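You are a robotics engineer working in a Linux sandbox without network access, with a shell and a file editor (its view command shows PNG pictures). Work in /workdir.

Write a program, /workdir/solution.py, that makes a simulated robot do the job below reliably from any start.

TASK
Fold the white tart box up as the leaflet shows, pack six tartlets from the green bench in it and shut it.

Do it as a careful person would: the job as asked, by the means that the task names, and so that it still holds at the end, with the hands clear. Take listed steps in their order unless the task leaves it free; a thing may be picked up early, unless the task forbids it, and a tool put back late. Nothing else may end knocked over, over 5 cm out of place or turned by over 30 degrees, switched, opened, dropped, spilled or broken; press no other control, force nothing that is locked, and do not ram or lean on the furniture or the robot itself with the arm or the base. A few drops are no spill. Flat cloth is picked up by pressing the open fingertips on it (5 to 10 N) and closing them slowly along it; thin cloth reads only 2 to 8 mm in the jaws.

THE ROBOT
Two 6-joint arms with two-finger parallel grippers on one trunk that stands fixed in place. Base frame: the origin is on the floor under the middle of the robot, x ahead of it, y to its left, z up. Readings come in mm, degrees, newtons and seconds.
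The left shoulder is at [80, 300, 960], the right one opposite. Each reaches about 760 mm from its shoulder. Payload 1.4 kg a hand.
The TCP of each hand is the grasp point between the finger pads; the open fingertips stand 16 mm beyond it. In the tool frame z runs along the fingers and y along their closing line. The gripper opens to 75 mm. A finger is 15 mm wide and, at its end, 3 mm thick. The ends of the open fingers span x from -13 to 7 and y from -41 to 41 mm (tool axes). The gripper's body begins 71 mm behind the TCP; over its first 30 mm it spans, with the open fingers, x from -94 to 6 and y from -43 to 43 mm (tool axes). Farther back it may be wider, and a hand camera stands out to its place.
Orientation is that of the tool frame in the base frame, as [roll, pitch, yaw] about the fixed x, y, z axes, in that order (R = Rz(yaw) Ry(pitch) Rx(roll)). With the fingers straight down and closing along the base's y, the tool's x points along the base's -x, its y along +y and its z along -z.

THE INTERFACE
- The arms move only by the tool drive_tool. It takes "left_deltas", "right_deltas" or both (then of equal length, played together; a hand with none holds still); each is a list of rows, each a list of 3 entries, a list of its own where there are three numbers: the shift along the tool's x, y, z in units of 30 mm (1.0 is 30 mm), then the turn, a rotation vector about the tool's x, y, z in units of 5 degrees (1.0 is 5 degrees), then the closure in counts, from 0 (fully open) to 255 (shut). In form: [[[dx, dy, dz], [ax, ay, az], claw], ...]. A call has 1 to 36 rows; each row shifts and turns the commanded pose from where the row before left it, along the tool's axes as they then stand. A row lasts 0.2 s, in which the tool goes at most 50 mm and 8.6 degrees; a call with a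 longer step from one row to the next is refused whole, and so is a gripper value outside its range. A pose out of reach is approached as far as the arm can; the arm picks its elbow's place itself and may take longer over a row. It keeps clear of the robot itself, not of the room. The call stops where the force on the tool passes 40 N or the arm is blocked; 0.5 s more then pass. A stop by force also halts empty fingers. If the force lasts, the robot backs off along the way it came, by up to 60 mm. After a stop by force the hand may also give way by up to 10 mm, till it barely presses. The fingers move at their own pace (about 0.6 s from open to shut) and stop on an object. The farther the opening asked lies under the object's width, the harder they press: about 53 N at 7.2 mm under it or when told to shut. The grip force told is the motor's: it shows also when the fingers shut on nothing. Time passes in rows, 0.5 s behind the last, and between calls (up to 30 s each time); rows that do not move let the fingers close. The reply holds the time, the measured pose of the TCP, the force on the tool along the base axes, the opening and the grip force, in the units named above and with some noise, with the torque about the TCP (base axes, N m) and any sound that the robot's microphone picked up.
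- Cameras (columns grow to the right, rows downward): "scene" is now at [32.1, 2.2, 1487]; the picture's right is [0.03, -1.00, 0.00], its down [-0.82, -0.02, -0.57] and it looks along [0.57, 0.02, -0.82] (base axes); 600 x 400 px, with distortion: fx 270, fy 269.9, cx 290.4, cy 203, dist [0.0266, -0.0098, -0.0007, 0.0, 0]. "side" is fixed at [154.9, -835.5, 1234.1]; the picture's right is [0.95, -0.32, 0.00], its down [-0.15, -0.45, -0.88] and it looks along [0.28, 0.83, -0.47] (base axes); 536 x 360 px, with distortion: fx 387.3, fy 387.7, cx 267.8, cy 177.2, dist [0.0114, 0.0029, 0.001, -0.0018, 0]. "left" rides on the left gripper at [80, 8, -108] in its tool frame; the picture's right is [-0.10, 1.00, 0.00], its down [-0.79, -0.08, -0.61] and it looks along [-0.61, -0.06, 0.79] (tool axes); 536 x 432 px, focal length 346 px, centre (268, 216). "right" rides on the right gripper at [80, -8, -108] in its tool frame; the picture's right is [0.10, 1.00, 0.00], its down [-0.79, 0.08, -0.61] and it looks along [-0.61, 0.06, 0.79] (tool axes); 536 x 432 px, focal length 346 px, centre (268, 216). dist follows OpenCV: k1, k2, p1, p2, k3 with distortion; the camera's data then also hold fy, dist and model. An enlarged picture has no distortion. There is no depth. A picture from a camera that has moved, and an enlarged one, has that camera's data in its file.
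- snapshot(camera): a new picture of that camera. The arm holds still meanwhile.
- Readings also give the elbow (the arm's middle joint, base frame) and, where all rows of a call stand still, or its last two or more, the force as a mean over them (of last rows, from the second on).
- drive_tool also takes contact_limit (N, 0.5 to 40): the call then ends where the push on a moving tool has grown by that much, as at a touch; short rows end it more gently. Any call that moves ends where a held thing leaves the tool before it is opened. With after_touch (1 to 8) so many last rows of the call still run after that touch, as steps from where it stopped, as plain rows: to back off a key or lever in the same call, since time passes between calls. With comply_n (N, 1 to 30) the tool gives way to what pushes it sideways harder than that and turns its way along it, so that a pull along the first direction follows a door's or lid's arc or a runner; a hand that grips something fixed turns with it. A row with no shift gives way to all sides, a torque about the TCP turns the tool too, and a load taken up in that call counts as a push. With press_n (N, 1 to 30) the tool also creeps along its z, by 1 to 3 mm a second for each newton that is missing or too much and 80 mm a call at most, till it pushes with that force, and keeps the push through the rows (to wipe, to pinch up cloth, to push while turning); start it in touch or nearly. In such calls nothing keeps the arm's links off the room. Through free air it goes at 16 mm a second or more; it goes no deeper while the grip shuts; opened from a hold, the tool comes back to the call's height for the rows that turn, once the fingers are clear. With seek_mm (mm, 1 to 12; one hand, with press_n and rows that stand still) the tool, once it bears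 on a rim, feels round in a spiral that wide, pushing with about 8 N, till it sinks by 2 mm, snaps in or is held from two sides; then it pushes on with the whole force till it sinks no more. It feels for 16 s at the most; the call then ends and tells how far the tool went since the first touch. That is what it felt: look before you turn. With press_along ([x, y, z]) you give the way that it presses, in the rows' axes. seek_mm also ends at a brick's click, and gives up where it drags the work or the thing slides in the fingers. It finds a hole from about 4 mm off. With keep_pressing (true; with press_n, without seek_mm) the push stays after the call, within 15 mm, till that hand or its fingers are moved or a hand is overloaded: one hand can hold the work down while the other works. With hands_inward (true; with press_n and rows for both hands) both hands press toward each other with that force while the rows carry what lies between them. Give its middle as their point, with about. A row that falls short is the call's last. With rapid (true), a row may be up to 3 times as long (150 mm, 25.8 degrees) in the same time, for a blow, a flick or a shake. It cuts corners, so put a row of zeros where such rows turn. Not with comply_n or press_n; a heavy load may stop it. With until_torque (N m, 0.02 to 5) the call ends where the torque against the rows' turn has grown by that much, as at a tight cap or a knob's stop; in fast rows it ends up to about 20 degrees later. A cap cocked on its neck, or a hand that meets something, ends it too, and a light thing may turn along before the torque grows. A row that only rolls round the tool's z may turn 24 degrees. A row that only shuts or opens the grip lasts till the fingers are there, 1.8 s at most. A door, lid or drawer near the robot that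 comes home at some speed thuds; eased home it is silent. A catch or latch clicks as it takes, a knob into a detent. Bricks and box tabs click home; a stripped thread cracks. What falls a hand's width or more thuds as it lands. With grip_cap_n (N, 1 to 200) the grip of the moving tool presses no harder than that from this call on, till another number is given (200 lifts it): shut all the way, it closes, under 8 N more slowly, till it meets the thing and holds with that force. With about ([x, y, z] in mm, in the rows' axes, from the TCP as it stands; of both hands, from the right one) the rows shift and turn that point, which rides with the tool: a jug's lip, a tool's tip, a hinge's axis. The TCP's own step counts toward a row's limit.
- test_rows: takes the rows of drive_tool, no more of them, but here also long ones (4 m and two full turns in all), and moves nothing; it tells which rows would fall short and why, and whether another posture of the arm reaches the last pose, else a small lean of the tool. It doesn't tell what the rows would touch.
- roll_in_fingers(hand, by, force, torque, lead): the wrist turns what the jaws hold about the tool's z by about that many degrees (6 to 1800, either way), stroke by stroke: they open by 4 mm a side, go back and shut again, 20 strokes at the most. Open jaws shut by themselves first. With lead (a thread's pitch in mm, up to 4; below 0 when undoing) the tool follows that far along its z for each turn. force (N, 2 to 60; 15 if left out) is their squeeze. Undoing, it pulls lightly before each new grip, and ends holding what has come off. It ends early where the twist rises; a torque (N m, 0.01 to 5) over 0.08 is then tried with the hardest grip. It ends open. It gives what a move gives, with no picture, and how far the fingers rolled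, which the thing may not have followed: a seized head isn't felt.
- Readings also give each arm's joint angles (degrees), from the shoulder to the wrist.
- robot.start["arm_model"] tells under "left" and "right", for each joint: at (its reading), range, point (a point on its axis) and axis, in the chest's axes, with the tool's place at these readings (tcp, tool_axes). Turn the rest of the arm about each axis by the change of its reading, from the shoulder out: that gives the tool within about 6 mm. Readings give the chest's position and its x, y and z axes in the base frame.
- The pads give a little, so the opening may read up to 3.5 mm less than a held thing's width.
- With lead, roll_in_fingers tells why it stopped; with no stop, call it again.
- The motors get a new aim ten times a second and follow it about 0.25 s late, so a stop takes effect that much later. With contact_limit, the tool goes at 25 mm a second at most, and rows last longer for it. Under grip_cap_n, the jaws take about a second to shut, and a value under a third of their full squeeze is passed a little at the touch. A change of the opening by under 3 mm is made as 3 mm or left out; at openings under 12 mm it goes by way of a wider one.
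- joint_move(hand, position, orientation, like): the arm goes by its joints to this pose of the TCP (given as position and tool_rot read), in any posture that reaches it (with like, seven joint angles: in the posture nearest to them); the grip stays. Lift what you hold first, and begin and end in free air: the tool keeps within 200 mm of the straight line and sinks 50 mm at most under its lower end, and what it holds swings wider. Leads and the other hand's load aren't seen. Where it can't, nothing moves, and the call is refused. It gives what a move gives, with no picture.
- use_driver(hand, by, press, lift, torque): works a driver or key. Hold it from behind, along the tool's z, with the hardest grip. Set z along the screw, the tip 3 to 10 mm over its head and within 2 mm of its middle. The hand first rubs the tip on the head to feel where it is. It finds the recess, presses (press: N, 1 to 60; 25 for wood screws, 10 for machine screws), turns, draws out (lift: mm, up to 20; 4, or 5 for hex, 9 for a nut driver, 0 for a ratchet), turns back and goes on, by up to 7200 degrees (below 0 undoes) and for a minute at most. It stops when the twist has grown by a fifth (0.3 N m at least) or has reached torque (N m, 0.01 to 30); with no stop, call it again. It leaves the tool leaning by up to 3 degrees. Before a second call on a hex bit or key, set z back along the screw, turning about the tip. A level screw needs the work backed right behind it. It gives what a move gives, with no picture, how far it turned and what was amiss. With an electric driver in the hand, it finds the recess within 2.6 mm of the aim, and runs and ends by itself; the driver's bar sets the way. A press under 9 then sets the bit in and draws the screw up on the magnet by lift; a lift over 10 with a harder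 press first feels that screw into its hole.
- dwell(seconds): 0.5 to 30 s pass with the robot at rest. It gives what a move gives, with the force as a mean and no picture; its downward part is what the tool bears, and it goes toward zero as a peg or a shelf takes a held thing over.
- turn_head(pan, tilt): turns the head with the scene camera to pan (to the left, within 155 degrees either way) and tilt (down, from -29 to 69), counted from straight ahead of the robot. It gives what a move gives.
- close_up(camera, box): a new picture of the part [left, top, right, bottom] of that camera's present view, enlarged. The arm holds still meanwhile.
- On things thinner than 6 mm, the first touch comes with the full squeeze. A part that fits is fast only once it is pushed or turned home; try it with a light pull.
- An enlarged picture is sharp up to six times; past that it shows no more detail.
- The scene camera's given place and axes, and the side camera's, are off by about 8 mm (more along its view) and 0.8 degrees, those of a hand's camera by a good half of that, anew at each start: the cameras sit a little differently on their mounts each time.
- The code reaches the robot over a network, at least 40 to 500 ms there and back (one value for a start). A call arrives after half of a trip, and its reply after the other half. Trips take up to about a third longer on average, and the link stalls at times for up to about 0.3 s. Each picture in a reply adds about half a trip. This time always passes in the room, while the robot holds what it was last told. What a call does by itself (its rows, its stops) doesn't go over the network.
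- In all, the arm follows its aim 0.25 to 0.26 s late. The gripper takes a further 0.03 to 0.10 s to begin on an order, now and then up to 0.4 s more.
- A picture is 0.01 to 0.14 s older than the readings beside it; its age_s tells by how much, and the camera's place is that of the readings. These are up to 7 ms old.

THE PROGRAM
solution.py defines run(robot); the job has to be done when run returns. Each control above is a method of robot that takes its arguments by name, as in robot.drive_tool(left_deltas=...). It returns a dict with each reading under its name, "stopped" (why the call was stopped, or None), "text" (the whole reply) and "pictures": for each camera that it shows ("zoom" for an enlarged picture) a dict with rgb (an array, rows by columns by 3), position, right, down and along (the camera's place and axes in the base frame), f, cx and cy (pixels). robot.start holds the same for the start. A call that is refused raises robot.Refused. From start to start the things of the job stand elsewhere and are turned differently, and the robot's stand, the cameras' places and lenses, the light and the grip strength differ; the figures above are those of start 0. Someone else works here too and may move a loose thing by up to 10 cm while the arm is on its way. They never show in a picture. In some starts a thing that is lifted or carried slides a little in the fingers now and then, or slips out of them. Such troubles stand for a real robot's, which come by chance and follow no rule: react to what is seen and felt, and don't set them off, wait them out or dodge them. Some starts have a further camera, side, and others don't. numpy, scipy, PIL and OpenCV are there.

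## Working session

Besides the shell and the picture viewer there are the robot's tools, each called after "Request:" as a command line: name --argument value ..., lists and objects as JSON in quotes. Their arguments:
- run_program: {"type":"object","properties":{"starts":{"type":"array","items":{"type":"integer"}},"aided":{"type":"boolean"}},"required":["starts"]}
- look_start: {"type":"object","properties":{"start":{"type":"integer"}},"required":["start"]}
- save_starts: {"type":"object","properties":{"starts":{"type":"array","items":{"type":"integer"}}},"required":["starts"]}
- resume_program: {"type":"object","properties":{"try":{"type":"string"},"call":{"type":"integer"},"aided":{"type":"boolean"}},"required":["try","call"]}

Start 0 reads:
time: 0.0
left_position: [336.3, 294.1, 958.1]
left_tool_rot: [179.7, 0.6, 179.7]
left_ft_force: [0.3, 0.3, -0.6]
left_moment: [0.02, -0.04, 0.01]
left_grip_width: 75.1
left_gripper_force: 0.1
left_joint angles: [1.3, 10.2, 0.0, 98.4, 70.9, 90.3, 1.0]
left_elbow: [126.8, 298.1, 1220.0]
right_position: [267.4, -60.8, 959.2]
right_tool_rot: [179.9, 1.0, -178.8]
right_ft_force: [0.6, -0.5, -0.6]
right_moment: [0.0, -0.02, 0.02]
right_grip_width: 75.1
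right_gripper_force: 0.0
right_joint angles: [44.0, 15.9, 0.0, 91.0, 72.3, 90.6, 42.8]
right_elbow: [126.0, -236.1, 1213.9]
chest position: [-0.1, -0.0, 959.9]
chest axes: [[1.0, 0.0, 0.0], [0.0, 1.0, 0.0], [0.0, 0.0, 1.0]]
head pan, tilt: [1.6, 55.0]
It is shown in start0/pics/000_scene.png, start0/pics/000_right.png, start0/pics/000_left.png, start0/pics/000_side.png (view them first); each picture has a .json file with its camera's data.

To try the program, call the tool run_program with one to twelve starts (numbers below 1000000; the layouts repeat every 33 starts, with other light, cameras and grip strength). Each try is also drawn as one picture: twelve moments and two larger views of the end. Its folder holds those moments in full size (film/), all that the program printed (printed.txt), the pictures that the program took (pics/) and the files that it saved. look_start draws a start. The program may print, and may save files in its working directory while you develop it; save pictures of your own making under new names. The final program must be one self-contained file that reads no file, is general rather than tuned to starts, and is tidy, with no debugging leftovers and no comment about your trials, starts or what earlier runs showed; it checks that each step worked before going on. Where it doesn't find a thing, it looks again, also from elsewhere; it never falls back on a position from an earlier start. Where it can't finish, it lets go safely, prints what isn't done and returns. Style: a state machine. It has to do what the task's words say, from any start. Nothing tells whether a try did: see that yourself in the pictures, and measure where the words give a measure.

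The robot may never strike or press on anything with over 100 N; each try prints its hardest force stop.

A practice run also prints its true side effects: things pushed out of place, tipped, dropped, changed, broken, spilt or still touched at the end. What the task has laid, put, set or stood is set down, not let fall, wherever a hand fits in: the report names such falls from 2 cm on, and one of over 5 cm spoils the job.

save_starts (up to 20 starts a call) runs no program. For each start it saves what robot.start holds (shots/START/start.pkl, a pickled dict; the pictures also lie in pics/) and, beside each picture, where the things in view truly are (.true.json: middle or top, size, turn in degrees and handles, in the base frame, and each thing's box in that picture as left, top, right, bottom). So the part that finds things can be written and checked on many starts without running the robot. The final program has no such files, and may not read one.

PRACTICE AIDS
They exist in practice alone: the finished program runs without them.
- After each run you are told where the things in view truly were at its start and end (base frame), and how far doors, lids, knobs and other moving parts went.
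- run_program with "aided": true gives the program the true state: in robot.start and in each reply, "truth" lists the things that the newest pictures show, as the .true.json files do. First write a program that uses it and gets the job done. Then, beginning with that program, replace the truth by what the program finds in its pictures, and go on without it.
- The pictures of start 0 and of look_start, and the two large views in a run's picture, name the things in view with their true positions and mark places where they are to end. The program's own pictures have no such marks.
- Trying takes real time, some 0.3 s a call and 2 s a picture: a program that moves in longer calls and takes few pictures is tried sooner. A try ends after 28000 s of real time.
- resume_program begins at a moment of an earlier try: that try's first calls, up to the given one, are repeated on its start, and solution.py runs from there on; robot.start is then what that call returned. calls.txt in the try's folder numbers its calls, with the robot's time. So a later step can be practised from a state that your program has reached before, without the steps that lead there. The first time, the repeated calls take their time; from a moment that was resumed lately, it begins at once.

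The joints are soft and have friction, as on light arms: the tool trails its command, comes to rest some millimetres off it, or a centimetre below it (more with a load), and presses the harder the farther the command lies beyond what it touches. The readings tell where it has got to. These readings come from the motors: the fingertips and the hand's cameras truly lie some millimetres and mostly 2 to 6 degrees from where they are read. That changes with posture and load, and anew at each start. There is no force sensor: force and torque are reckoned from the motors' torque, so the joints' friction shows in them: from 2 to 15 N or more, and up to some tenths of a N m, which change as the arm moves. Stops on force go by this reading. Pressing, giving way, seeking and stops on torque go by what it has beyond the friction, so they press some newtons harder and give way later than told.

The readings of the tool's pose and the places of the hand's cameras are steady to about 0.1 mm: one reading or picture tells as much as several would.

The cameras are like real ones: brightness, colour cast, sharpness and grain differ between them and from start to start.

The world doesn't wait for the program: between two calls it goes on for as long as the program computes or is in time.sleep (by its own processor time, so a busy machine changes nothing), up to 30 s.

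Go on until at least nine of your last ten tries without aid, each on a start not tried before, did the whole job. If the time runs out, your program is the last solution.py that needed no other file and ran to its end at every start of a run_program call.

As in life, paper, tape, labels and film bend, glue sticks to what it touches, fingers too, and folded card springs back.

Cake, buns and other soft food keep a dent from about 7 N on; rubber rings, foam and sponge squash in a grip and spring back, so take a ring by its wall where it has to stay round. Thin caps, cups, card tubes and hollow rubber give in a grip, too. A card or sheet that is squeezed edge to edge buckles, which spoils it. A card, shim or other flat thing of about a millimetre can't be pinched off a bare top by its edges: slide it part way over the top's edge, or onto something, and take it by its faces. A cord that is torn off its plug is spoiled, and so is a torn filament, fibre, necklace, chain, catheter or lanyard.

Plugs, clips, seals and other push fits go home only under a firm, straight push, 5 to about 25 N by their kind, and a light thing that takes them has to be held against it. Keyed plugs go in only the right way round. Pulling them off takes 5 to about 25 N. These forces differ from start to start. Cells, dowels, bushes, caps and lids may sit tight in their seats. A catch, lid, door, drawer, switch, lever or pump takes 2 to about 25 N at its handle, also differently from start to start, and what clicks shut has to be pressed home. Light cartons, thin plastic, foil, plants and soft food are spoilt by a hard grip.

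```bash
cd /workdir; ls -laR . | head -50; cat start0/pics/*.json; nproc; free -g; python3 -V
```

```text
.:
total 16
drwxr-xr-x  4 agent agent 4096 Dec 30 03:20 .
drwxr-xr-x 22 root  root  4096 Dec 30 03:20 ..
drwxr-xr-x  2 agent agent 4096 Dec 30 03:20 pics
drwxr-xr-x  3 agent agent 4096 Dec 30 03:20 start0

./pics:
total 8
drwxr-xr-x 2 agent agent 4096 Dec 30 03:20 .
drwxr-xr-x 4 agent agent 4096 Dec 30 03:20 ..

./start0:
total 12
drwxr-xr-x 3 agent agent 4096 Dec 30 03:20 .
drwxr-xr-x 4 agent agent 4096 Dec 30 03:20 ..
drwxr-xr-x 2 agent agent 4096 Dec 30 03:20 pics

./start0/pics:
total 1164
drwxr-xr-x 2 agent agent   4096 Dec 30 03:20 .
drwxr-xr-x 3 agent agent   4096 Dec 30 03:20 ..
-rw-r--r-- 1 agent agent    197 Jan  1  1970 000_left.json
-rw-r--r-- 1 agent agent 299694 Jan  1  1970 000_left.png
-rw-r--r-- 1 agent agent    196 Jan  1  1970 000_right.json
-rw-r--r-- 1 agent agent 306289 Jan  1  1970 000_right.png
-rw-r--r-- 1 agent agent    269 Jan  1  1970 000_scene.json
-rw-r--r-- 1 agent agent 301501 Jan  1  1970 000_scene.png
-rw-r--r-- 1 agent agent    274 Jan  1  1970 000_side.json
-rw-r--r-- 1 agent agent 253687 Jan  1  1970 000_side.png
{"position": [255.5, 303.1, 1066.0], "right": [0.1046, 0.9945, 0.0072], "down": [0.7801, -0.0864, 0.6196], "along": [0.6168, -0.0592, -0.7849], "f": 345.6, "cx": 268.0, "cy": 216.0, "age_s": 0.104}{"position": [185.5, -69.2, 1066.4], "right": [-0.1162, 0.9933, 0.0001], "down": [0.7745, 0.0905, 0.6261], "along": [0.6218, 0.0728, -0.7798], "f": 345.6, "cx": 268.0, "cy": 216.0, "age_s": 0.106}{"position": [32.1, 2.2, 1487.0], "right": [0.0282, -0.9996, 0.0], "down": [-0.8192, -0.0231, -0.5731], "along": [0.5729, 0.0161, -0.8195], "f": 270.0, "cx": 290.4, "cy": 203.0, "fy": 269.9, "dist": [0.0266, -0.0098, -0.0007, 0.0, 0],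 "model": "radial", "age_s": 0.084}{"position": [154.9, -835.5, 1234.1], "right": [0.9472, -0.3207, 0.0], "down": [-0.1522, -0.4496, -0.8801], "along": [0.2822, 0.8337, -0.4747], "f": 387.3, "cx": 267.8, "cy": 177.2, "fy": 387.7, "dist": [0.0114, 0.0029, 0.001, -0.0018, 0], "model": "radial", "age_s": 0.092}2
               total        used        free      shared  buff/cache   available
Mem:               3           0           3           0           0           3
Swap:              0           0           0
Python 3.13.15
```

View /workdir/start0/pics/000_scene.png

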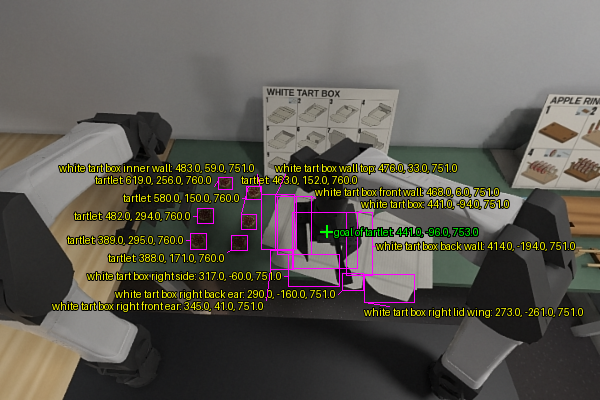

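View /workdir/start0/pics/000_right.png

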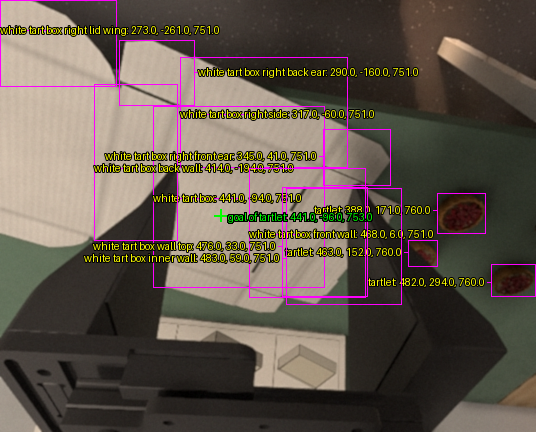

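View /workdir/start0/pics/000_left.png

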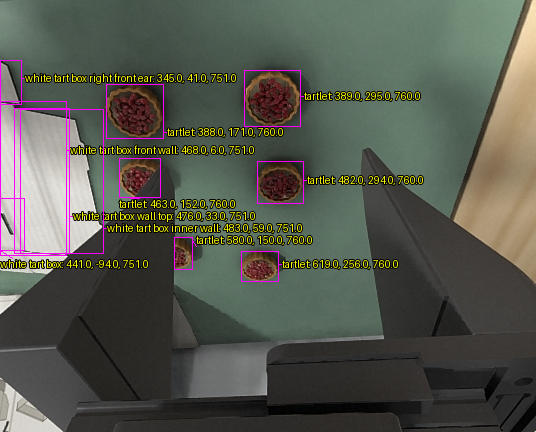

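View /workdir/start0/pics/000_side.png

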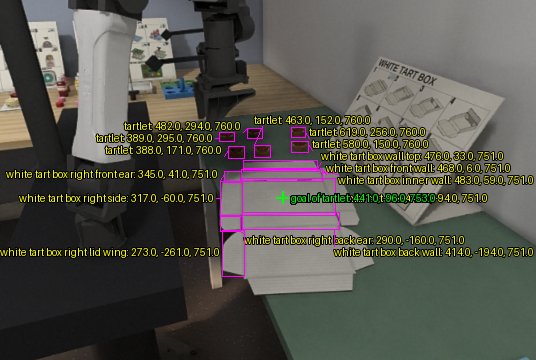

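Request:
save_starts --starts '[0,1,2,3,4,5,6,7,8,9,10,11,12,13,14,15,16,17,18,19]'

```text
shots/0: start.pkl, pics/000_scene.true.json, pics/000_right.true.json, pics/000_left.true.json, pics/000_side.true.json
shots/1: start.pkl, pics/000_scene.true.json, pics/000_right.true.json, pics/000_left.true.json, pics/000_side.true.json
shots/2: start.pkl, pics/000_scene.true.json, pics/000_right.true.json, pics/000_left.true.json, pics/000_side.true.json
shots/3: start.pkl, pics/000_scene.true.json, pics/000_right.true.json, pics/000_left.true.json, pics/000_side.true.json
shots/4: start.pkl, pics/000_scene.true.json, pics/000_right.true.json, pics/000_left.true.json, pics/000_side.true.json
shots/5: start.pkl, pics/000_scene.true.json, pics/000_right.true.json, pics/000_left.true.json, pics/000_side.true.json
shots/6: start.pkl, pics/000_scene.true.json, pics/000_right.true.json, pics/000_left.true.json, pics/000_side.true.json
shots/7: start.pkl, pics/000_scene.true.json, pics/000_right.true.json, pics/000_left.true.json, pics/000_side.true.json
shots/8: start.pkl, pics/000_scene.true.json, pics/000_right.true.json, pics/000_left.true.json, pics/000_side.true.json
shots/9: start.pkl, pics/000_scene.true.json, pics/000_right.true.json, pics/000_left.true.json, pics/000_side.true.json
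shots/10: start.pkl, pics/000_scene.true.json, pics/000_right.true.json, pics/000_left.true.json, pics/000_side.true.json
shots/11: start.pkl, pics/000_scene.true.json, pics/000_right.true.json, pics/000_left.true.json, pics/000_side.true.json
shots/12: start.pkl, pics/000_scene.true.json, pics/000_right.true.json, pics/000_left.true.json, pics/000_side.true.json
shots/13: start.pkl, pics/000_scene.true.json, pics/000_right.true.json, pics/000_left.true.json, pics/000_side.true.json
shots/14: start.pkl, pics/000_scene.true.json, pics/000_right.true.json, pics/000_left.true.json, pics/000_side.true.json
shots/15: start.pkl, pics/000_scene.true.json, pics/000_right.true.json, pics/000_left.true.json, pics/000_side.true.json
shots/16: start.pkl, pics/000_scene.true.json, pics/000_right.true.json, pics/000_left.true.json, pics/000_side.true.json
shots/17: start.pkl, pics/000_scene.true.json, pics/000_right.true.json, pics/000_left.true.json, pics/000_side.true.json
shots/18: start.pkl, pics/000_scene.true.json, pics/000_right.true.json, pics/000_left.true.json, pics/000_side.true.json
shots/19: start.pkl, pics/000_scene.true.json, pics/000_right.true.json, pics/000_left.true.json, pics/000_side.true.json
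```

```bash
cd /workdir; ls shots/0 shots/0/pics; cat shots/0/pics/*scene*.true.json; python3 -c "
import pickle
d=pickle.load(open('shots/0/start.pkl','rb'))
for k,v in d.items():
    if k!='pictures': print(k,':',v)
for k,v in d['pictures'].items(): print(k,{a:b for a,b in v.items() if a!='rgb'})
"; pip list 2>/dev/null
```

```text
shots/0:
pics
start.pkl

shots/0/pics:
000_left.json
000_left.png
000_left.true.json
000_right.json
000_right.png
000_right.true.json
000_scene.json
000_scene.png
000_scene.true.json
000_side.json
000_side.png
000_side.true.json
{"time_s": 0.0, "things": [{"name": "white tart box", "centre": [441.0, -94.0, 751.0], "size": [208.0, 158.0, 3.0], "yaw": 165.0, "tilt": 0, "foot_top_z": [750.0, 753.0], "box": [292, 212, 357, 268]}, {"name": "tartlet", "centre": [388.0, 171.0, 760.0], "size": [49.0, 49.0, 19.0], "yaw": -89.0, "tilt": 0, "foot_top_z": [750.0, 769.0], "box": [231, 235, 247, 250]}, {"name": "white tart box inside", "top": [441.0, -96.0, 753.0], "size": [181.0, 121.0], "yaw": 165.0}, {"name": "tartlet", "centre": [389.0, 295.0, 760.0], "size": [49.0, 49.0, 19.0], "yaw": -41.0, "tilt": 0, "foot_top_z": [750.0, 769.0], "box": [190, 233, 206, 249]}, {"name": "tartlet", "centre": [580.0, 150.0, 760.0], "size": [49.0, 49.0, 19.0], "yaw": 87.0, "tilt": 0, "foot_top_z": [750.0, 769.0], "box": [246, 186, 261, 199]}, {"name": "tartlet", "centre": [463.0, 152.0, 760.0], "size": [49.0, 49.0, 19.0], "yaw": -25.0, "tilt": 0, "foot_top_z": [750.0, 769.0], "box": [241, 214, 256, 229]}, {"name": "tartlet", "centre": [619.0, 256.0, 760.0], "size": [49.0, 49.0, 19.0], "yaw": 123.0, "tilt": 0, "foot_top_z": [750.0, 769.0], "box": [218, 177, 232, 189]}, {"name": "tartlet", "centre": [482.0, 294.0, 760.0], "size": [49.0, 49.0, 19.0], "yaw": 22.0, "tilt":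 0, "foot_top_z": [750.0, 769.0], "box": [197, 208, 213, 223]}, {"name": "white tart box right side", "centre": [317.0, -60.0, 751.0], "moves": "turns", "axis": [0.26, 0.96, 0.0], "pivot": [341.0, -67.0, 751.0], "now": 0.0, "shut_open": [90.0, 0.0], "box": [288, 254, 339, 286]}, {"name": "white tart box right back ear", "centre": [290.0, -160.0, 751.0], "handles": [[288.0, -181.0, 751.0]], "moves": "turns", "axis": [-0.96, 0.26, 0.0], "pivot": [296.0, -133.0, 751.0], "now": 0.0, "shut_open": [90.0, 0.0], "box": [342, 273, 363, 290]}, {"name": "white tart box right front ear", "centre": [345.0, 41.0, 751.0], "handles": [[355.0, 62.0, 751.0]], "moves": "turns", "axis": [0.96, -0.26, 0.0], "pivot": [336.0, 13.0, 751.0], "now": -0.0, "shut_open": [90.0, 0.0], "box": [270, 250, 293, 269]}, {"name": "white tart box back wall", "centre": [414.0, -194.0, 751.0], "moves": "turns", "axis": [-0.96, 0.26, 0.0], "pivot": [420.0, -170.0, 751.0], "now": -0.0, "shut_open": [90.0, 0.0], "box": [346, 212, 372, 275]}, {"name": "white tart box right lid wing", "centre": [273.0, -261.0, 751.0], "handles": [[256.0, -268.0, 751.0]], "moves": "turns", "axis": [0.26, 0.96, 0.0], "pivot": [292.0, -263.0, 751.0], "now": 0.0, "shut_open": [90.0, 0.0], "box": [364, 274, 414, 302]}, {"name": "white tart box front wall", "centre": [468.0, 6.0, 751.0], "moves": "turns", "axis": [0.96, -0.26, 0.0], "pivot": [462.0, -18.0, 751.0], "now": -0.0, "shut_open": [90.0, 0.0], "box": [277, 196, 311, 254]}, {"name": "white tart box wall top", "centre": [476.0, 33.0, 751.0], "moves": "turns", "axis": [0.96, -0.26, 0.0], "pivot": [475.0, 30.0, 751.0], "now": -0.0, "shut_open": [90.0, 0.0], "box": [275, 196, 296, 249]}, {"name": "white tart box inner wall", "centre": [483.0, 59.0, 751.0], "handles": [[487.0, 75.0, 751.0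]], "moves": "turns", "axis": [0.96, -0.26, 0.0], "pivot": [476.0, 36.0, 751.0], "now": -0.0, "shut_open": [90.0, 0.0], "box": [261, 194, 294, 249]}]}stopped : None
text : time: 0.0
left_position: [336.3, 294.1, 958.1]
left_tool_rot: [179.7, 0.6, 179.7]
left_ft_force: [0.3, 0.3, -0.6]
left_moment: [0.02, -0.04, 0.01]
left_grip_width: 75.1
left_gripper_force: 0.1
left_joint angles: [1.3, 10.2, 0.0, 98.4, 70.9, 90.3, 1.0]
left_elbow: [126.8, 298.1, 1220.0]
right_position: [267.4, -60.8, 959.2]
right_tool_rot: [179.9, 1.0, -178.8]
right_ft_force: [0.6, -0.5, -0.6]
right_moment: [0.0, -0.02, 0.02]
right_grip_width: 75.1
right_gripper_force: 0.0
right_joint angles: [44.0, 15.9, 0.0, 91.0, 72.3, 90.6, 42.8]
right_elbow: [126.0, -236.1, 1213.9]
chest position: [-0.1, -0.0, 959.9]
chest axes: [[1.0, 0.0, 0.0], [0.0, 1.0, 0.0], [0.0, 0.0, 1.0]]
head pan, tilt: [1.6, 55.0]
time : 0.0
left_position : [336.3, 294.1, 958.1]
left_tool_rot : [179.7, 0.6, 179.7]
left_ft_force : [0.3, 0.3, -0.6]
left_moment : [0.02, -0.04, 0.01]
left_grip_width : 75.1
left_gripper_force : 0.1
left_joint angles : [1.3, 10.2, 0.0, 98.4, 70.9, 90.3, 1.0]
left_elbow : [126.8, 298.1, 1220.0]
right_position : [267.4, -60.8, 959.2]
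right_tool_rot : [179.9, 1.0, -178.8]
right_ft_force : [0.6, -0.5, -0.6]
right_moment : [0.0, -0.02, 0.02]
right_grip_width : 75.1
right_gripper_force : 0.0
right_joint angles : [44.0, 15.9, 0.0, 91.0, 72.3, 90.6, 42.8]
right_elbow : [126.0, -236.1, 1213.9]
chest position : [-0.1, -0.0, 959.9]
chest axes : [[1.0, 0.0, 0.0], [0.0, 1.0, 0.0], [0.0, 0.0, 1.0]]
head pan, tilt : [1.6, 55.0]
arm_model : {'left': {'at': [1.31, 10.15, 0.0, 98.37, 70.91, 90.35, 1.01], 'range': [[-148.0, 173.0], [-88.0, 118.0], [0.0, 0.0], [2.0, 175.0], [-88.0, 88.0], [2.0, 178.0], [-118.0, 118.0]], 'point': [[60.0, 300.0, -40.9], [80.0, 299.5, 0.0], [80.0, 299.5, 0.0], [126.5, 298.5, 259.9], [377.8, 292.7, 238.9], [418.0, 291.8, 165.3], [378.9, 292.9, 129.6]], 'axis': [[0.0, 0.0, -1.0], [0.0229, 0.9997, 0.0], [0.0, 0.0, 0.0], [0.0229, 0.9997, 0.0], [0.0229, 0.9997, 0.0], [0.9997, -0.0229, 0.01], [-0.0102, -0.0058, 0.9999]], 'slides': [False, False, False, False, False, False, False], 'tcp': [336.3, 293.9, -1.8], 'tool_axes': [[-0.9999, 0.0052, -0.0101], [0.0051, 1.0, 0.0059], [0.0102, 0.0058, -0.9999]]}, 'right': {'at': [43.98, 15.88, 0.0, 90.98, 72.33, 90.63, 42.77], 'range': [[-148.0, 173.0], [-88.0, 118.0], [0.0, 0.0], [2.0, 175.0], [-88.0, 88.0], [2.0, 178.0], [-118.0, 118.0]], 'point': [[60.0, -300.0, -40.9], [74.4, -286.1, 0.0], [74.4, -286.1, 0.0], [126.3, -235.9, 253.9], [307.6, -61.1, 240.3], [336.8, -32.9, 166.9], [309.0, -60.3, 131.0]], 'axis': [[0.0, 0.0, 1.0], [-0.6944, 0.7196, 0.0], [0.0, 0.0, 0.0], [-0.6944, 0.7196, 0.0], [-0.6944, 0.7196, 0.0], [-0.7195, -0.6943, -0.0142], [0.0178, 0.002, -0.9998]], 'slides': [False, False, False, False, False, False, False], 'tcp': [267.3, -60.9, -0.8], 'tool_axes': [[-0.9996, -0.021, -0.0179], [-0.021, 0.9998, 0.0016], [0.0178, 0.002, -0.9998]]}}
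scene {'position': array([  32.1,    2.2, 1487. ]), 'right': array([ 0.0282, -0.9996,  0.    ]), 'down': array([-0.8192, -0.0231, -0.5731]), 'along': array([ 0.5729,  0.0161, -0.8195]), 'f': 270.0, 'cx': 290.4, 'cy': 203.0, 'fy': 269.9, 'dist': array([ 0.0266, -0.0098, -0.0007,  0.    ,  0.    ]), 'model': 'radial', 'age_s': 0.084}
right {'position': array([ 185.5,  -69.2, 1066.4]), 'right': array([-1.162e-01,  9.933e-01,  1.000e-04]), 'down': array([0.7745, 0.0905, 0.6261]), 'along': array([ 0.6218,  0.0728, -0.7798]), 'f': 345.6, 'cx': 268.0, 'cy': 216.0, 'age_s': 0.106}
left {'position': array([ 255.5,  303.1, 1066. ]), 'right': array([0.1046, 0.9945, 0.0072]), 'down': array([ 0.7801, -0.0864,  0.6196]), 'along': array([ 0.6168, -0.0592, -0.7849]), 'f': 345.6, 'cx': 268.0, 'cy': 216.0, 'age_s': 0.104}
side {'position': array([ 154.9, -835.5, 1234.1]), 'right': array([ 0.9472, -0.3207,  0.    ]), 'down': array([-0.1522, -0.4496, -0.8801]), 'along': array([ 0.2822,  0.8337, -0.4747]), 'f': 387.3, 'cx': 267.8, 'cy': 177.2, 'fy': 387.7, 'dist': array([ 0.0114,  0.0029,  0.001 , -0.0018,  0.    ]), 'model': 'radial', 'age_s': 0.092}
```

```bash
cd /workdir; python3 -c "
import json,glob,pickle
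for s in range(20):
    th={}
    for f in glob.glob(f'shots/{s}/pics/*.true.json'):
        for t in json.load(open(f))['things']:
            th[(t['name'],tuple(t.get('centre',t.get('top'))))]=t
    d=pickle.load(open(f'shots/{s}/start.pkl','rb'))
    print(s,[ (t['centre'],t['size'],t['yaw']) for t in th.values() if t['name']=='white tart box'],[ (t['centre'],t['size'][0],t['size'][2]) for t in th.values() if t['name']=='tartlet'], d['left_position'],d['right_position'],d['chest position'],d['head pan, tilt'])
    print('    ',set(t['name'].replace('white tart box','') for t in th.values()))
"
python3 -c "
from PIL import Image
ims=[Image.open(f'/workdir/shots/{s}/pics/000_scene.png') for s in range(12)]
W=Image.new('RGB',(1800,1600))
for i,m in enumerate(ims): W.paste(m,((i%3)*600,(i//3)*400))
W.save('/workdir/m.png')
"; python3 -c "
import pkgutil
print([m.name for m in pkgutil.iter_modules() if 'site-packages' in str(m.module_finder)])"; which gcc g++ cc
```

```text
0 [([441.0, -94.0, 751.0], [208.0, 158.0, 3.0], 165.0)] [([388.0, 171.0, 760.0], 49.0, 19.0), ([389.0, 295.0, 760.0], 49.0, 19.0), ([580.0, 150.0, 760.0], 49.0, 19.0), ([463.0, 152.0, 760.0], 49.0, 19.0), ([619.0, 256.0, 760.0], 49.0, 19.0), ([482.0, 294.0, 760.0], 49.0, 19.0)] [336.3, 294.1, 958.1] [267.4, -60.8, 959.2] [-0.1, -0.0, 959.9] [1.6, 55.0]
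     {'', ' inside', ' inner wall', ' wall top', ' right lid wing', ' right back ear', ' right side', ' back wall', ' front wall', ' right front ear', 'tartlet'}
1 [([448.0, -202.0, 751.0], [208.0, 158.0, 3.0], 150.0)] [([623.0, 151.0, 760.0], 49.0, 19.0), ([371.0, 73.0, 760.0], 49.0, 19.0), ([561.0, 40.0, 760.0], 49.0, 19.0), ([385.0, 154.0, 760.0], 49.0, 19.0), ([484.0, 44.0, 760.0], 49.0, 19.0), ([474.0, 154.0, 760.0], 49.0, 19.0)] [305.1, 144.9, 960.4] [302.4, -137.6, 997.9] [-0.1, -0.1, 959.9] [-9.8, 59.8]
     {'', ' inside', ' inner wall', ' wall top', ' right lid wing', ' right back ear', ' right side', ' back wall', ' front wall', ' right front ear', 'tartlet'}
2 [([498.0, -97.0, 751.0], [208.0, 158.0, 3.0], 155.0)] [([509.0, 169.0, 760.0], 49.0, 19.0), ([633.0, 124.0, 760.0], 49.0, 19.0), ([434.0, 290.0, 760.0], 49.0, 19.0), ([429.0, 132.0, 760.0], 49.0, 19.0), ([674.0, 217.0, 760.0], 49.0, 19.0), ([524.0, 272.0, 760.0], 49.0, 19.0)] [324.2, 232.2, 997.6] [269.5, -16.1, 961.1] [-0.1, 0.2, 960.1] [13.2, 57.0]
     {'', ' inside', ' lid', ' wall top', ' right lid wing', ' right back ear', ' right side', ' back wall', ' front wall', ' right front ear', 'tartlet'}
3 [([481.0, -333.0, 751.0], [208.0, 158.0, 3.0], 166.0)] [([402.0, -39.0, 760.0], 49.0, 19.0), ([615.0, -25.0, 760.0], 49.0, 19.0), ([506.0, 59.0, 760.0], 49.0, 19.0), ([404.0, 90.0, 760.0], 49.0, 19.0), ([543.0, -107.0, 760.0], 49.0, 19.0), ([478.0, -26.0, 760.0], 49.0, 19.0)] [321.0, 81.2, 961.6] [338.4, -204.6, 983.5] [0.0, -0.0, 960.1] [-16.6, 58.3]
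     {'', ' inside', ' inner wall', ' wall top', ' right back ear', ' right side', ' front wall', ' back wall', ' right front ear', 'tartlet', ' left front ear'}
4 [([515.0, -202.0, 751.0], [208.0, 158.0, 3.0], 163.0)] [([428.0, 64.0, 760.0], 49.0, 19.0), ([449.0, 178.0, 760.0], 49.0, 19.0), ([541.0, 63.0, 760.0], 49.0, 19.0), ([539.0, 182.0, 760.0], 49.0, 19.0), ([635.0, 71.0, 760.0], 49.0, 19.0), ([719.0, 111.0, 760.0], 49.0, 19.0)] [308.5, 123.9, 1001.1] [354.2, -173.8, 959.3] [0.0, -0.0, 960.3] [-0.1, 50.2]
     {'', ' inside', ' inner wall', ' wall top', ' right lid wing', ' right back ear', ' right side', ' back wall', ' front wall', ' right front ear', 'tartlet'}
5 [([403.0, -221.0, 751.0], [208.0, 158.0, 3.0], -167.0)] [([299.0, 14.0, 760.0], 49.0, 19.0), ([409.0, 150.0, 760.0], 49.0, 19.0), ([420.0, 21.0, 760.0], 49.0, 19.0), ([513.0, 25.0, 760.0], 49.0, 19.0), ([320.0, 112.0, 760.0], 49.0, 19.0), ([596.0, 35.0, 760.0], 49.0, 19.0)] [272.9, 442.3, 985.4] [354.8, -174.7, 960.4] [-0.0, 0.0, 959.8] [-9.6, 56.2]
     {'', ' inside', ' inner wall', ' wall top', ' left side', ' front wall', ' right side', ' back wall', ' right front ear', 'tartlet', ' left front ear'}
6 [([472.0, -89.0, 751.0], [208.0, 158.0, 3.0], -171.0)] [([462.0, 275.0, 760.0], 49.0, 19.0), ([560.0, 267.0, 760.0], 49.0, 19.0), ([615.0, 168.0, 760.0], 49.0, 19.0), ([357.0, 287.0, 760.0], 49.0, 19.0), ([474.0, 149.0, 760.0], 49.0, 19.0), ([373.0, 141.0, 760.0], 49.0, 19.0)] [221.6, 509.6, 956.4] [270.5, -36.3, 960.7] [-0.0, -0.0, 960.0] [14.0, 57.8]
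     {'', ' inside', ' inner wall', ' wall top', ' right lid wing', ' right back ear', ' right side', ' front wall', ' back wall', ' right front ear', 'tartlet'}
7 [([451.0, -178.0, 751.0], [208.0, 158.0, 3.0], 173.0)] [([392.0, 79.0, 760.0], 49.0, 19.0), ([586.0, 162.0, 760.0], 49.0, 19.0), ([479.0, 58.0, 760.0], 49.0, 19.0), ([635.0, 66.0, 760.0], 49.0, 19.0), ([481.0, 143.0, 760.0], 49.0, 19.0), ([392.0, 176.0, 760.0], 49.0, 19.0)] [301.2, 144.7, 959.3] [318.5, -97.6, 960.2] [-0.0, -0.1, 959.9] [-3.6, 57.8]
     {'', ' inside', ' inner wall', ' wall top', ' right lid wing', ' right back ear', ' right side', ' front wall', ' back wall', ' right front ear', 'tartlet'}
8 [([431.0, -85.0, 751.0], [208.0, 158.0, 3.0], -175.0)] [([410.0, 164.0, 760.0], 49.0, 19.0), ([369.0, 243.0, 760.0], 49.0, 19.0), ([496.0, 162.0, 760.0], 49.0, 19.0), ([609.0, 134.0, 760.0], 49.0, 19.0), ([622.0, 251.0, 760.0], 49.0, 19.0), ([453.0, 249.0, 760.0], 49.0, 19.0)] [318.9, 236.1, 983.3] [323.9, -90.2, 961.1] [-0.0, 0.0, 960.0] [10.7, 58.8]
     {'', ' inside', ' inner wall', ' wall top', ' right lid wing', ' right back ear', ' right side', ' front wall', ' back wall', ' right front ear', 'tartlet'}
9 [([452.0, -283.0, 751.0], [208.0, 158.0, 3.0], -173.0)] [([382.0, 63.0, 760.0], 49.0, 19.0), ([598.0, -58.0, 760.0], 49.0, 19.0), ([479.0, -25.0, 760.0], 49.0, 19.0), ([388.0, -32.0, 760.0], 49.0, 19.0), ([485.0, 54.0, 760.0], 49.0, 19.0), ([569.0, 34.0, 760.0], 49.0, 19.0)] [316.3, 97.6, 960.2] [308.6, -247.2, 958.9] [0.0, -0.0, 960.1] [-25.3, 63.3]
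     {'', ' inside', ' inner wall', ' wall top', ' right lid wing', ' right back ear', ' right side', ' front wall', ' back wall', ' right front ear', 'tartlet'}
10 [([375.0, -112.0, 751.0], [208.0, 158.0, 3.0], -169.0)] [([541.0, 260.0, 760.0], 49.0, 19.0), ([318.0, 173.0, 760.0], 49.0, 19.0), ([553.0, 175.0, 760.0], 49.0, 19.0), ([387.0, 250.0, 760.0], 49.0, 19.0), ([390.0, 175.0, 760.0], 49.0, 19.0), ([304.0, 290.0, 760.0], 49.0, 19.0)] [329.0, 215.3, 995.7] [268.7, -10.0, 961.3] [-0.0, 0.0, 960.0] [14.4, 62.7]
     {'', ' inside', ' inner wall', ' wall top', ' right back ear', ' front wall', ' right side', ' back wall', ' right front ear', 'tartlet', ' left front ear'}
11 [([450.0, -313.0, 751.0], [208.0, 158.0, 3.0], -172.0)] [([486.0, -63.0, 760.0], 49.0, 19.0), ([562.0, 69.0, 760.0], 49.0, 19.0), ([466.0, 38.0, 760.0], 49.0, 19.0), ([371.0, 61.0, 760.0], 49.0, 19.0), ([584.0, -56.0, 760.0], 49.0, 19.0), ([402.0, -58.0, 760.0], 49.0, 19.0)] [322.9, 86.7, 960.8] [345.5, -271.1, 993.0] [0.2, 0.0, 959.9] [-8.2, 58.1]
     {'', ' inside', ' inner wall', ' wall top', ' right back ear', ' right side', ' front wall', ' back wall', ' right front ear', 'tartlet', ' left front ear'}
12 [([403.0, -213.0, 751.0], [208.0, 158.0, 3.0], -173.0)] [([432.0, 67.0, 760.0], 49.0, 19.0), ([360.0, 149.0, 760.0], 49.0, 19.0), ([605.0, 158.0, 760.0], 49.0, 19.0), ([358.0, 46.0, 760.0], 49.0, 19.0), ([440.0, 155.0, 760.0], 49.0, 19.0), ([531.0, 3.0, 760.0], 49.0, 19.0)] [311.4, 130.2, 986.0] [302.8, -140.3, 959.8] [-0.1, 0.1, 960.0] [1.0, 63.2]
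     {'', ' inside', ' inner wall', ' wall top', ' right back ear', ' right side', ' front wall', ' back wall', ' right front ear', 'tartlet', ' left front ear'}
13 [([480.0, -104.0, 751.0], [208.0, 158.0, 3.0], 168.0)] [([590.0, 126.0, 760.0], 49.0, 19.0), ([697.0, 173.0, 760.0], 49.0, 19.0), ([487.0, 215.0, 760.0], 49.0, 19.0), ([401.0, 248.0, 760.0], 49.0, 19.0), ([341.0, 103.0, 760.0], 49.0, 19.0), ([490.0, 125.0, 760.0], 49.0, 19.0)] [353.2, 180.4, 959.3] [263.7, -56.1, 961.4] [0.0, -0.2, 960.0] [4.3, 52.0]
     {'', ' inside', ' inner wall', ' wall top', ' right lid wing', ' right back ear', ' right side', ' front wall', ' back wall', ' right front ear', 'tartlet'}
14 [([346.0, -171.0, 751.0], [208.0, 158.0, 3.0], 150.0)] [([390.0, 75.0, 760.0], 49.0, 19.0), ([476.0, 140.0, 760.0], 49.0, 19.0), ([295.0, 68.0, 760.0], 49.0, 19.0), ([560.0, 89.0, 760.0], 49.0, 19.0), ([375.0, 153.0, 760.0], 49.0, 19.0), ([290.0, 192.0, 760.0], 49.0, 19.0)] [253.6, 477.1, 979.1] [314.2, -114.1, 960.7] [-0.0, 0.0, 960.1] [4.0, 64.1]
     {'', ' inside', ' inner wall', ' wall top', ' left side', ' right back ear', ' right side', ' front wall', ' back wall', ' right front ear', 'tartlet'}
15 [([427.0, -174.0, 751.0], [208.0, 158.0, 3.0], 179.0)] [([333.0, 153.0, 760.0], 49.0, 19.0), ([431.0, 196.0, 760.0], 49.0, 19.0), ([313.0, 77.0, 760.0], 49.0, 19.0), ([599.0, 83.0, 760.0], 49.0, 19.0), ([419.0, 67.0, 760.0], 49.0, 19.0), ([553.0, 166.0, 760.0], 49.0, 19.0)] [341.2, 204.8, 960.2] [315.7, -109.4, 960.1] [-0.0, -0.2, 960.0] [-13.4, 60.0]
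     {'', ' inside', ' inner wall', ' wall top', ' right back ear', ' right side', ' front wall', ' back wall', ' right front ear', 'tartlet', ' left front ear'}
16 [([370.0, -342.0, 751.0], [208.0, 158.0, 3.0], -171.0)] [([453.0, 23.0, 760.0], 49.0, 19.0), ([375.0, 26.0, 760.0], 49.0, 19.0), ([467.0, 132.0, 760.0], 49.0, 19.0), ([268.0, 24.0, 760.0], 49.0, 19.0), ([434.0, -89.0, 760.0], 49.0, 19.0), ([289.0, 128.0, 760.0], 49.0, 19.0)] [295.9, 411.4, 960.9] [317.2, -234.6, 1006.4] [-0.1, 0.1, 960.1] [-15.3, 66.3]
     {'', ' inside', ' inner wall', ' wall top', ' left side', ' front wall', ' right side', ' back wall', ' right front ear', 'tartlet', ' left front ear'}
17 [([402.0, -122.0, 751.0], [208.0, 158.0, 3.0], -174.0)] [([440.0, 127.0, 760.0], 49.0, 19.0), ([440.0, 205.0, 760.0], 49.0, 19.0), ([548.0, 113.0, 760.0], 49.0, 19.0), ([354.0, 240.0, 760.0], 49.0, 19.0), ([327.0, 125.0, 760.0], 49.0, 19.0), ([552.0, 233.0, 760.0], 49.0, 19.0)] [226.6, 493.0, 1007.6] [267.4, -66.4, 994.1] [0.1, -0.1, 960.0] [6.3, 60.7]
     {'', ' inside', ' inner wall', ' wall top', ' right back ear', ' right side', ' front wall', ' back wall', ' right front ear', 'tartlet', ' left front ear'}
18 [([440.0, -259.0, 751.0], [208.0, 158.0, 3.0], -176.0)] [([335.0, 91.0, 760.0], 49.0, 19.0), ([293.0, -53.0, 760.0], 49.0, 19.0), ([604.0, -8.0, 760.0], 49.0, 19.0), ([422.0, -28.0, 760.0], 49.0, 19.0), ([520.0, -25.0, 760.0], 49.0, 19.0), ([414.0, 93.0, 760.0], 49.0, 19.0)] [317.8, 97.0, 961.6] [331.9, -217.6, 959.8] [-0.1, -0.0, 960.0] [-6.4, 59.9]
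     {'', ' inside', ' inner wall', ' wall top', ' left side', ' right back ear', ' right side', ' front wall', ' back wall', ' right front ear', 'tartlet'}
19 [([511.0, -299.0, 751.0], [208.0, 158.0, 3.0], 156.0)] [([451.0, 75.0, 760.0], 49.0, 19.0), ([619.0, 86.0, 760.0], 49.0, 19.0), ([615.0, -47.0, 760.0], 49.0, 19.0), ([538.0, 74.0, 760.0], 49.0, 19.0), ([450.0, -40.0, 760.0], 49.0, 19.0), ([533.0, -22.0, 760.0], 49.0, 19.0)] [279.1, 441.1, 1010.5] [363.4, -217.7, 982.2] [-0.1, -0.1, 960.0] [-19.9, 65.0]
     {'', ' inside', ' inner wall', ' wall top', ' right lid wing', ' right back ear', ' right side', ' front wall', ' back wall', ' right front ear', 'tartlet'}
['OpenGL', 'PIL', 'absl', 'etils', 'fsspec', 'glfw', 'importlib_resources', 'mujoco', 'numpy', 'scipy', 'typing_extensions', 'zipp']which: no gcc in (/usr/local/sbin:/usr/local/bin:/usr/sbin:/usr/bin:/sbin:/bin)
which: no g++ in (/usr/local/sbin:/usr/local/bin:/usr/sbin:/usr/bin:/sbin:/bin)
which: no cc in (/usr/local/sbin:/usr/local/bin:/usr/sbin:/usr/bin:/sbin:/bin)
```

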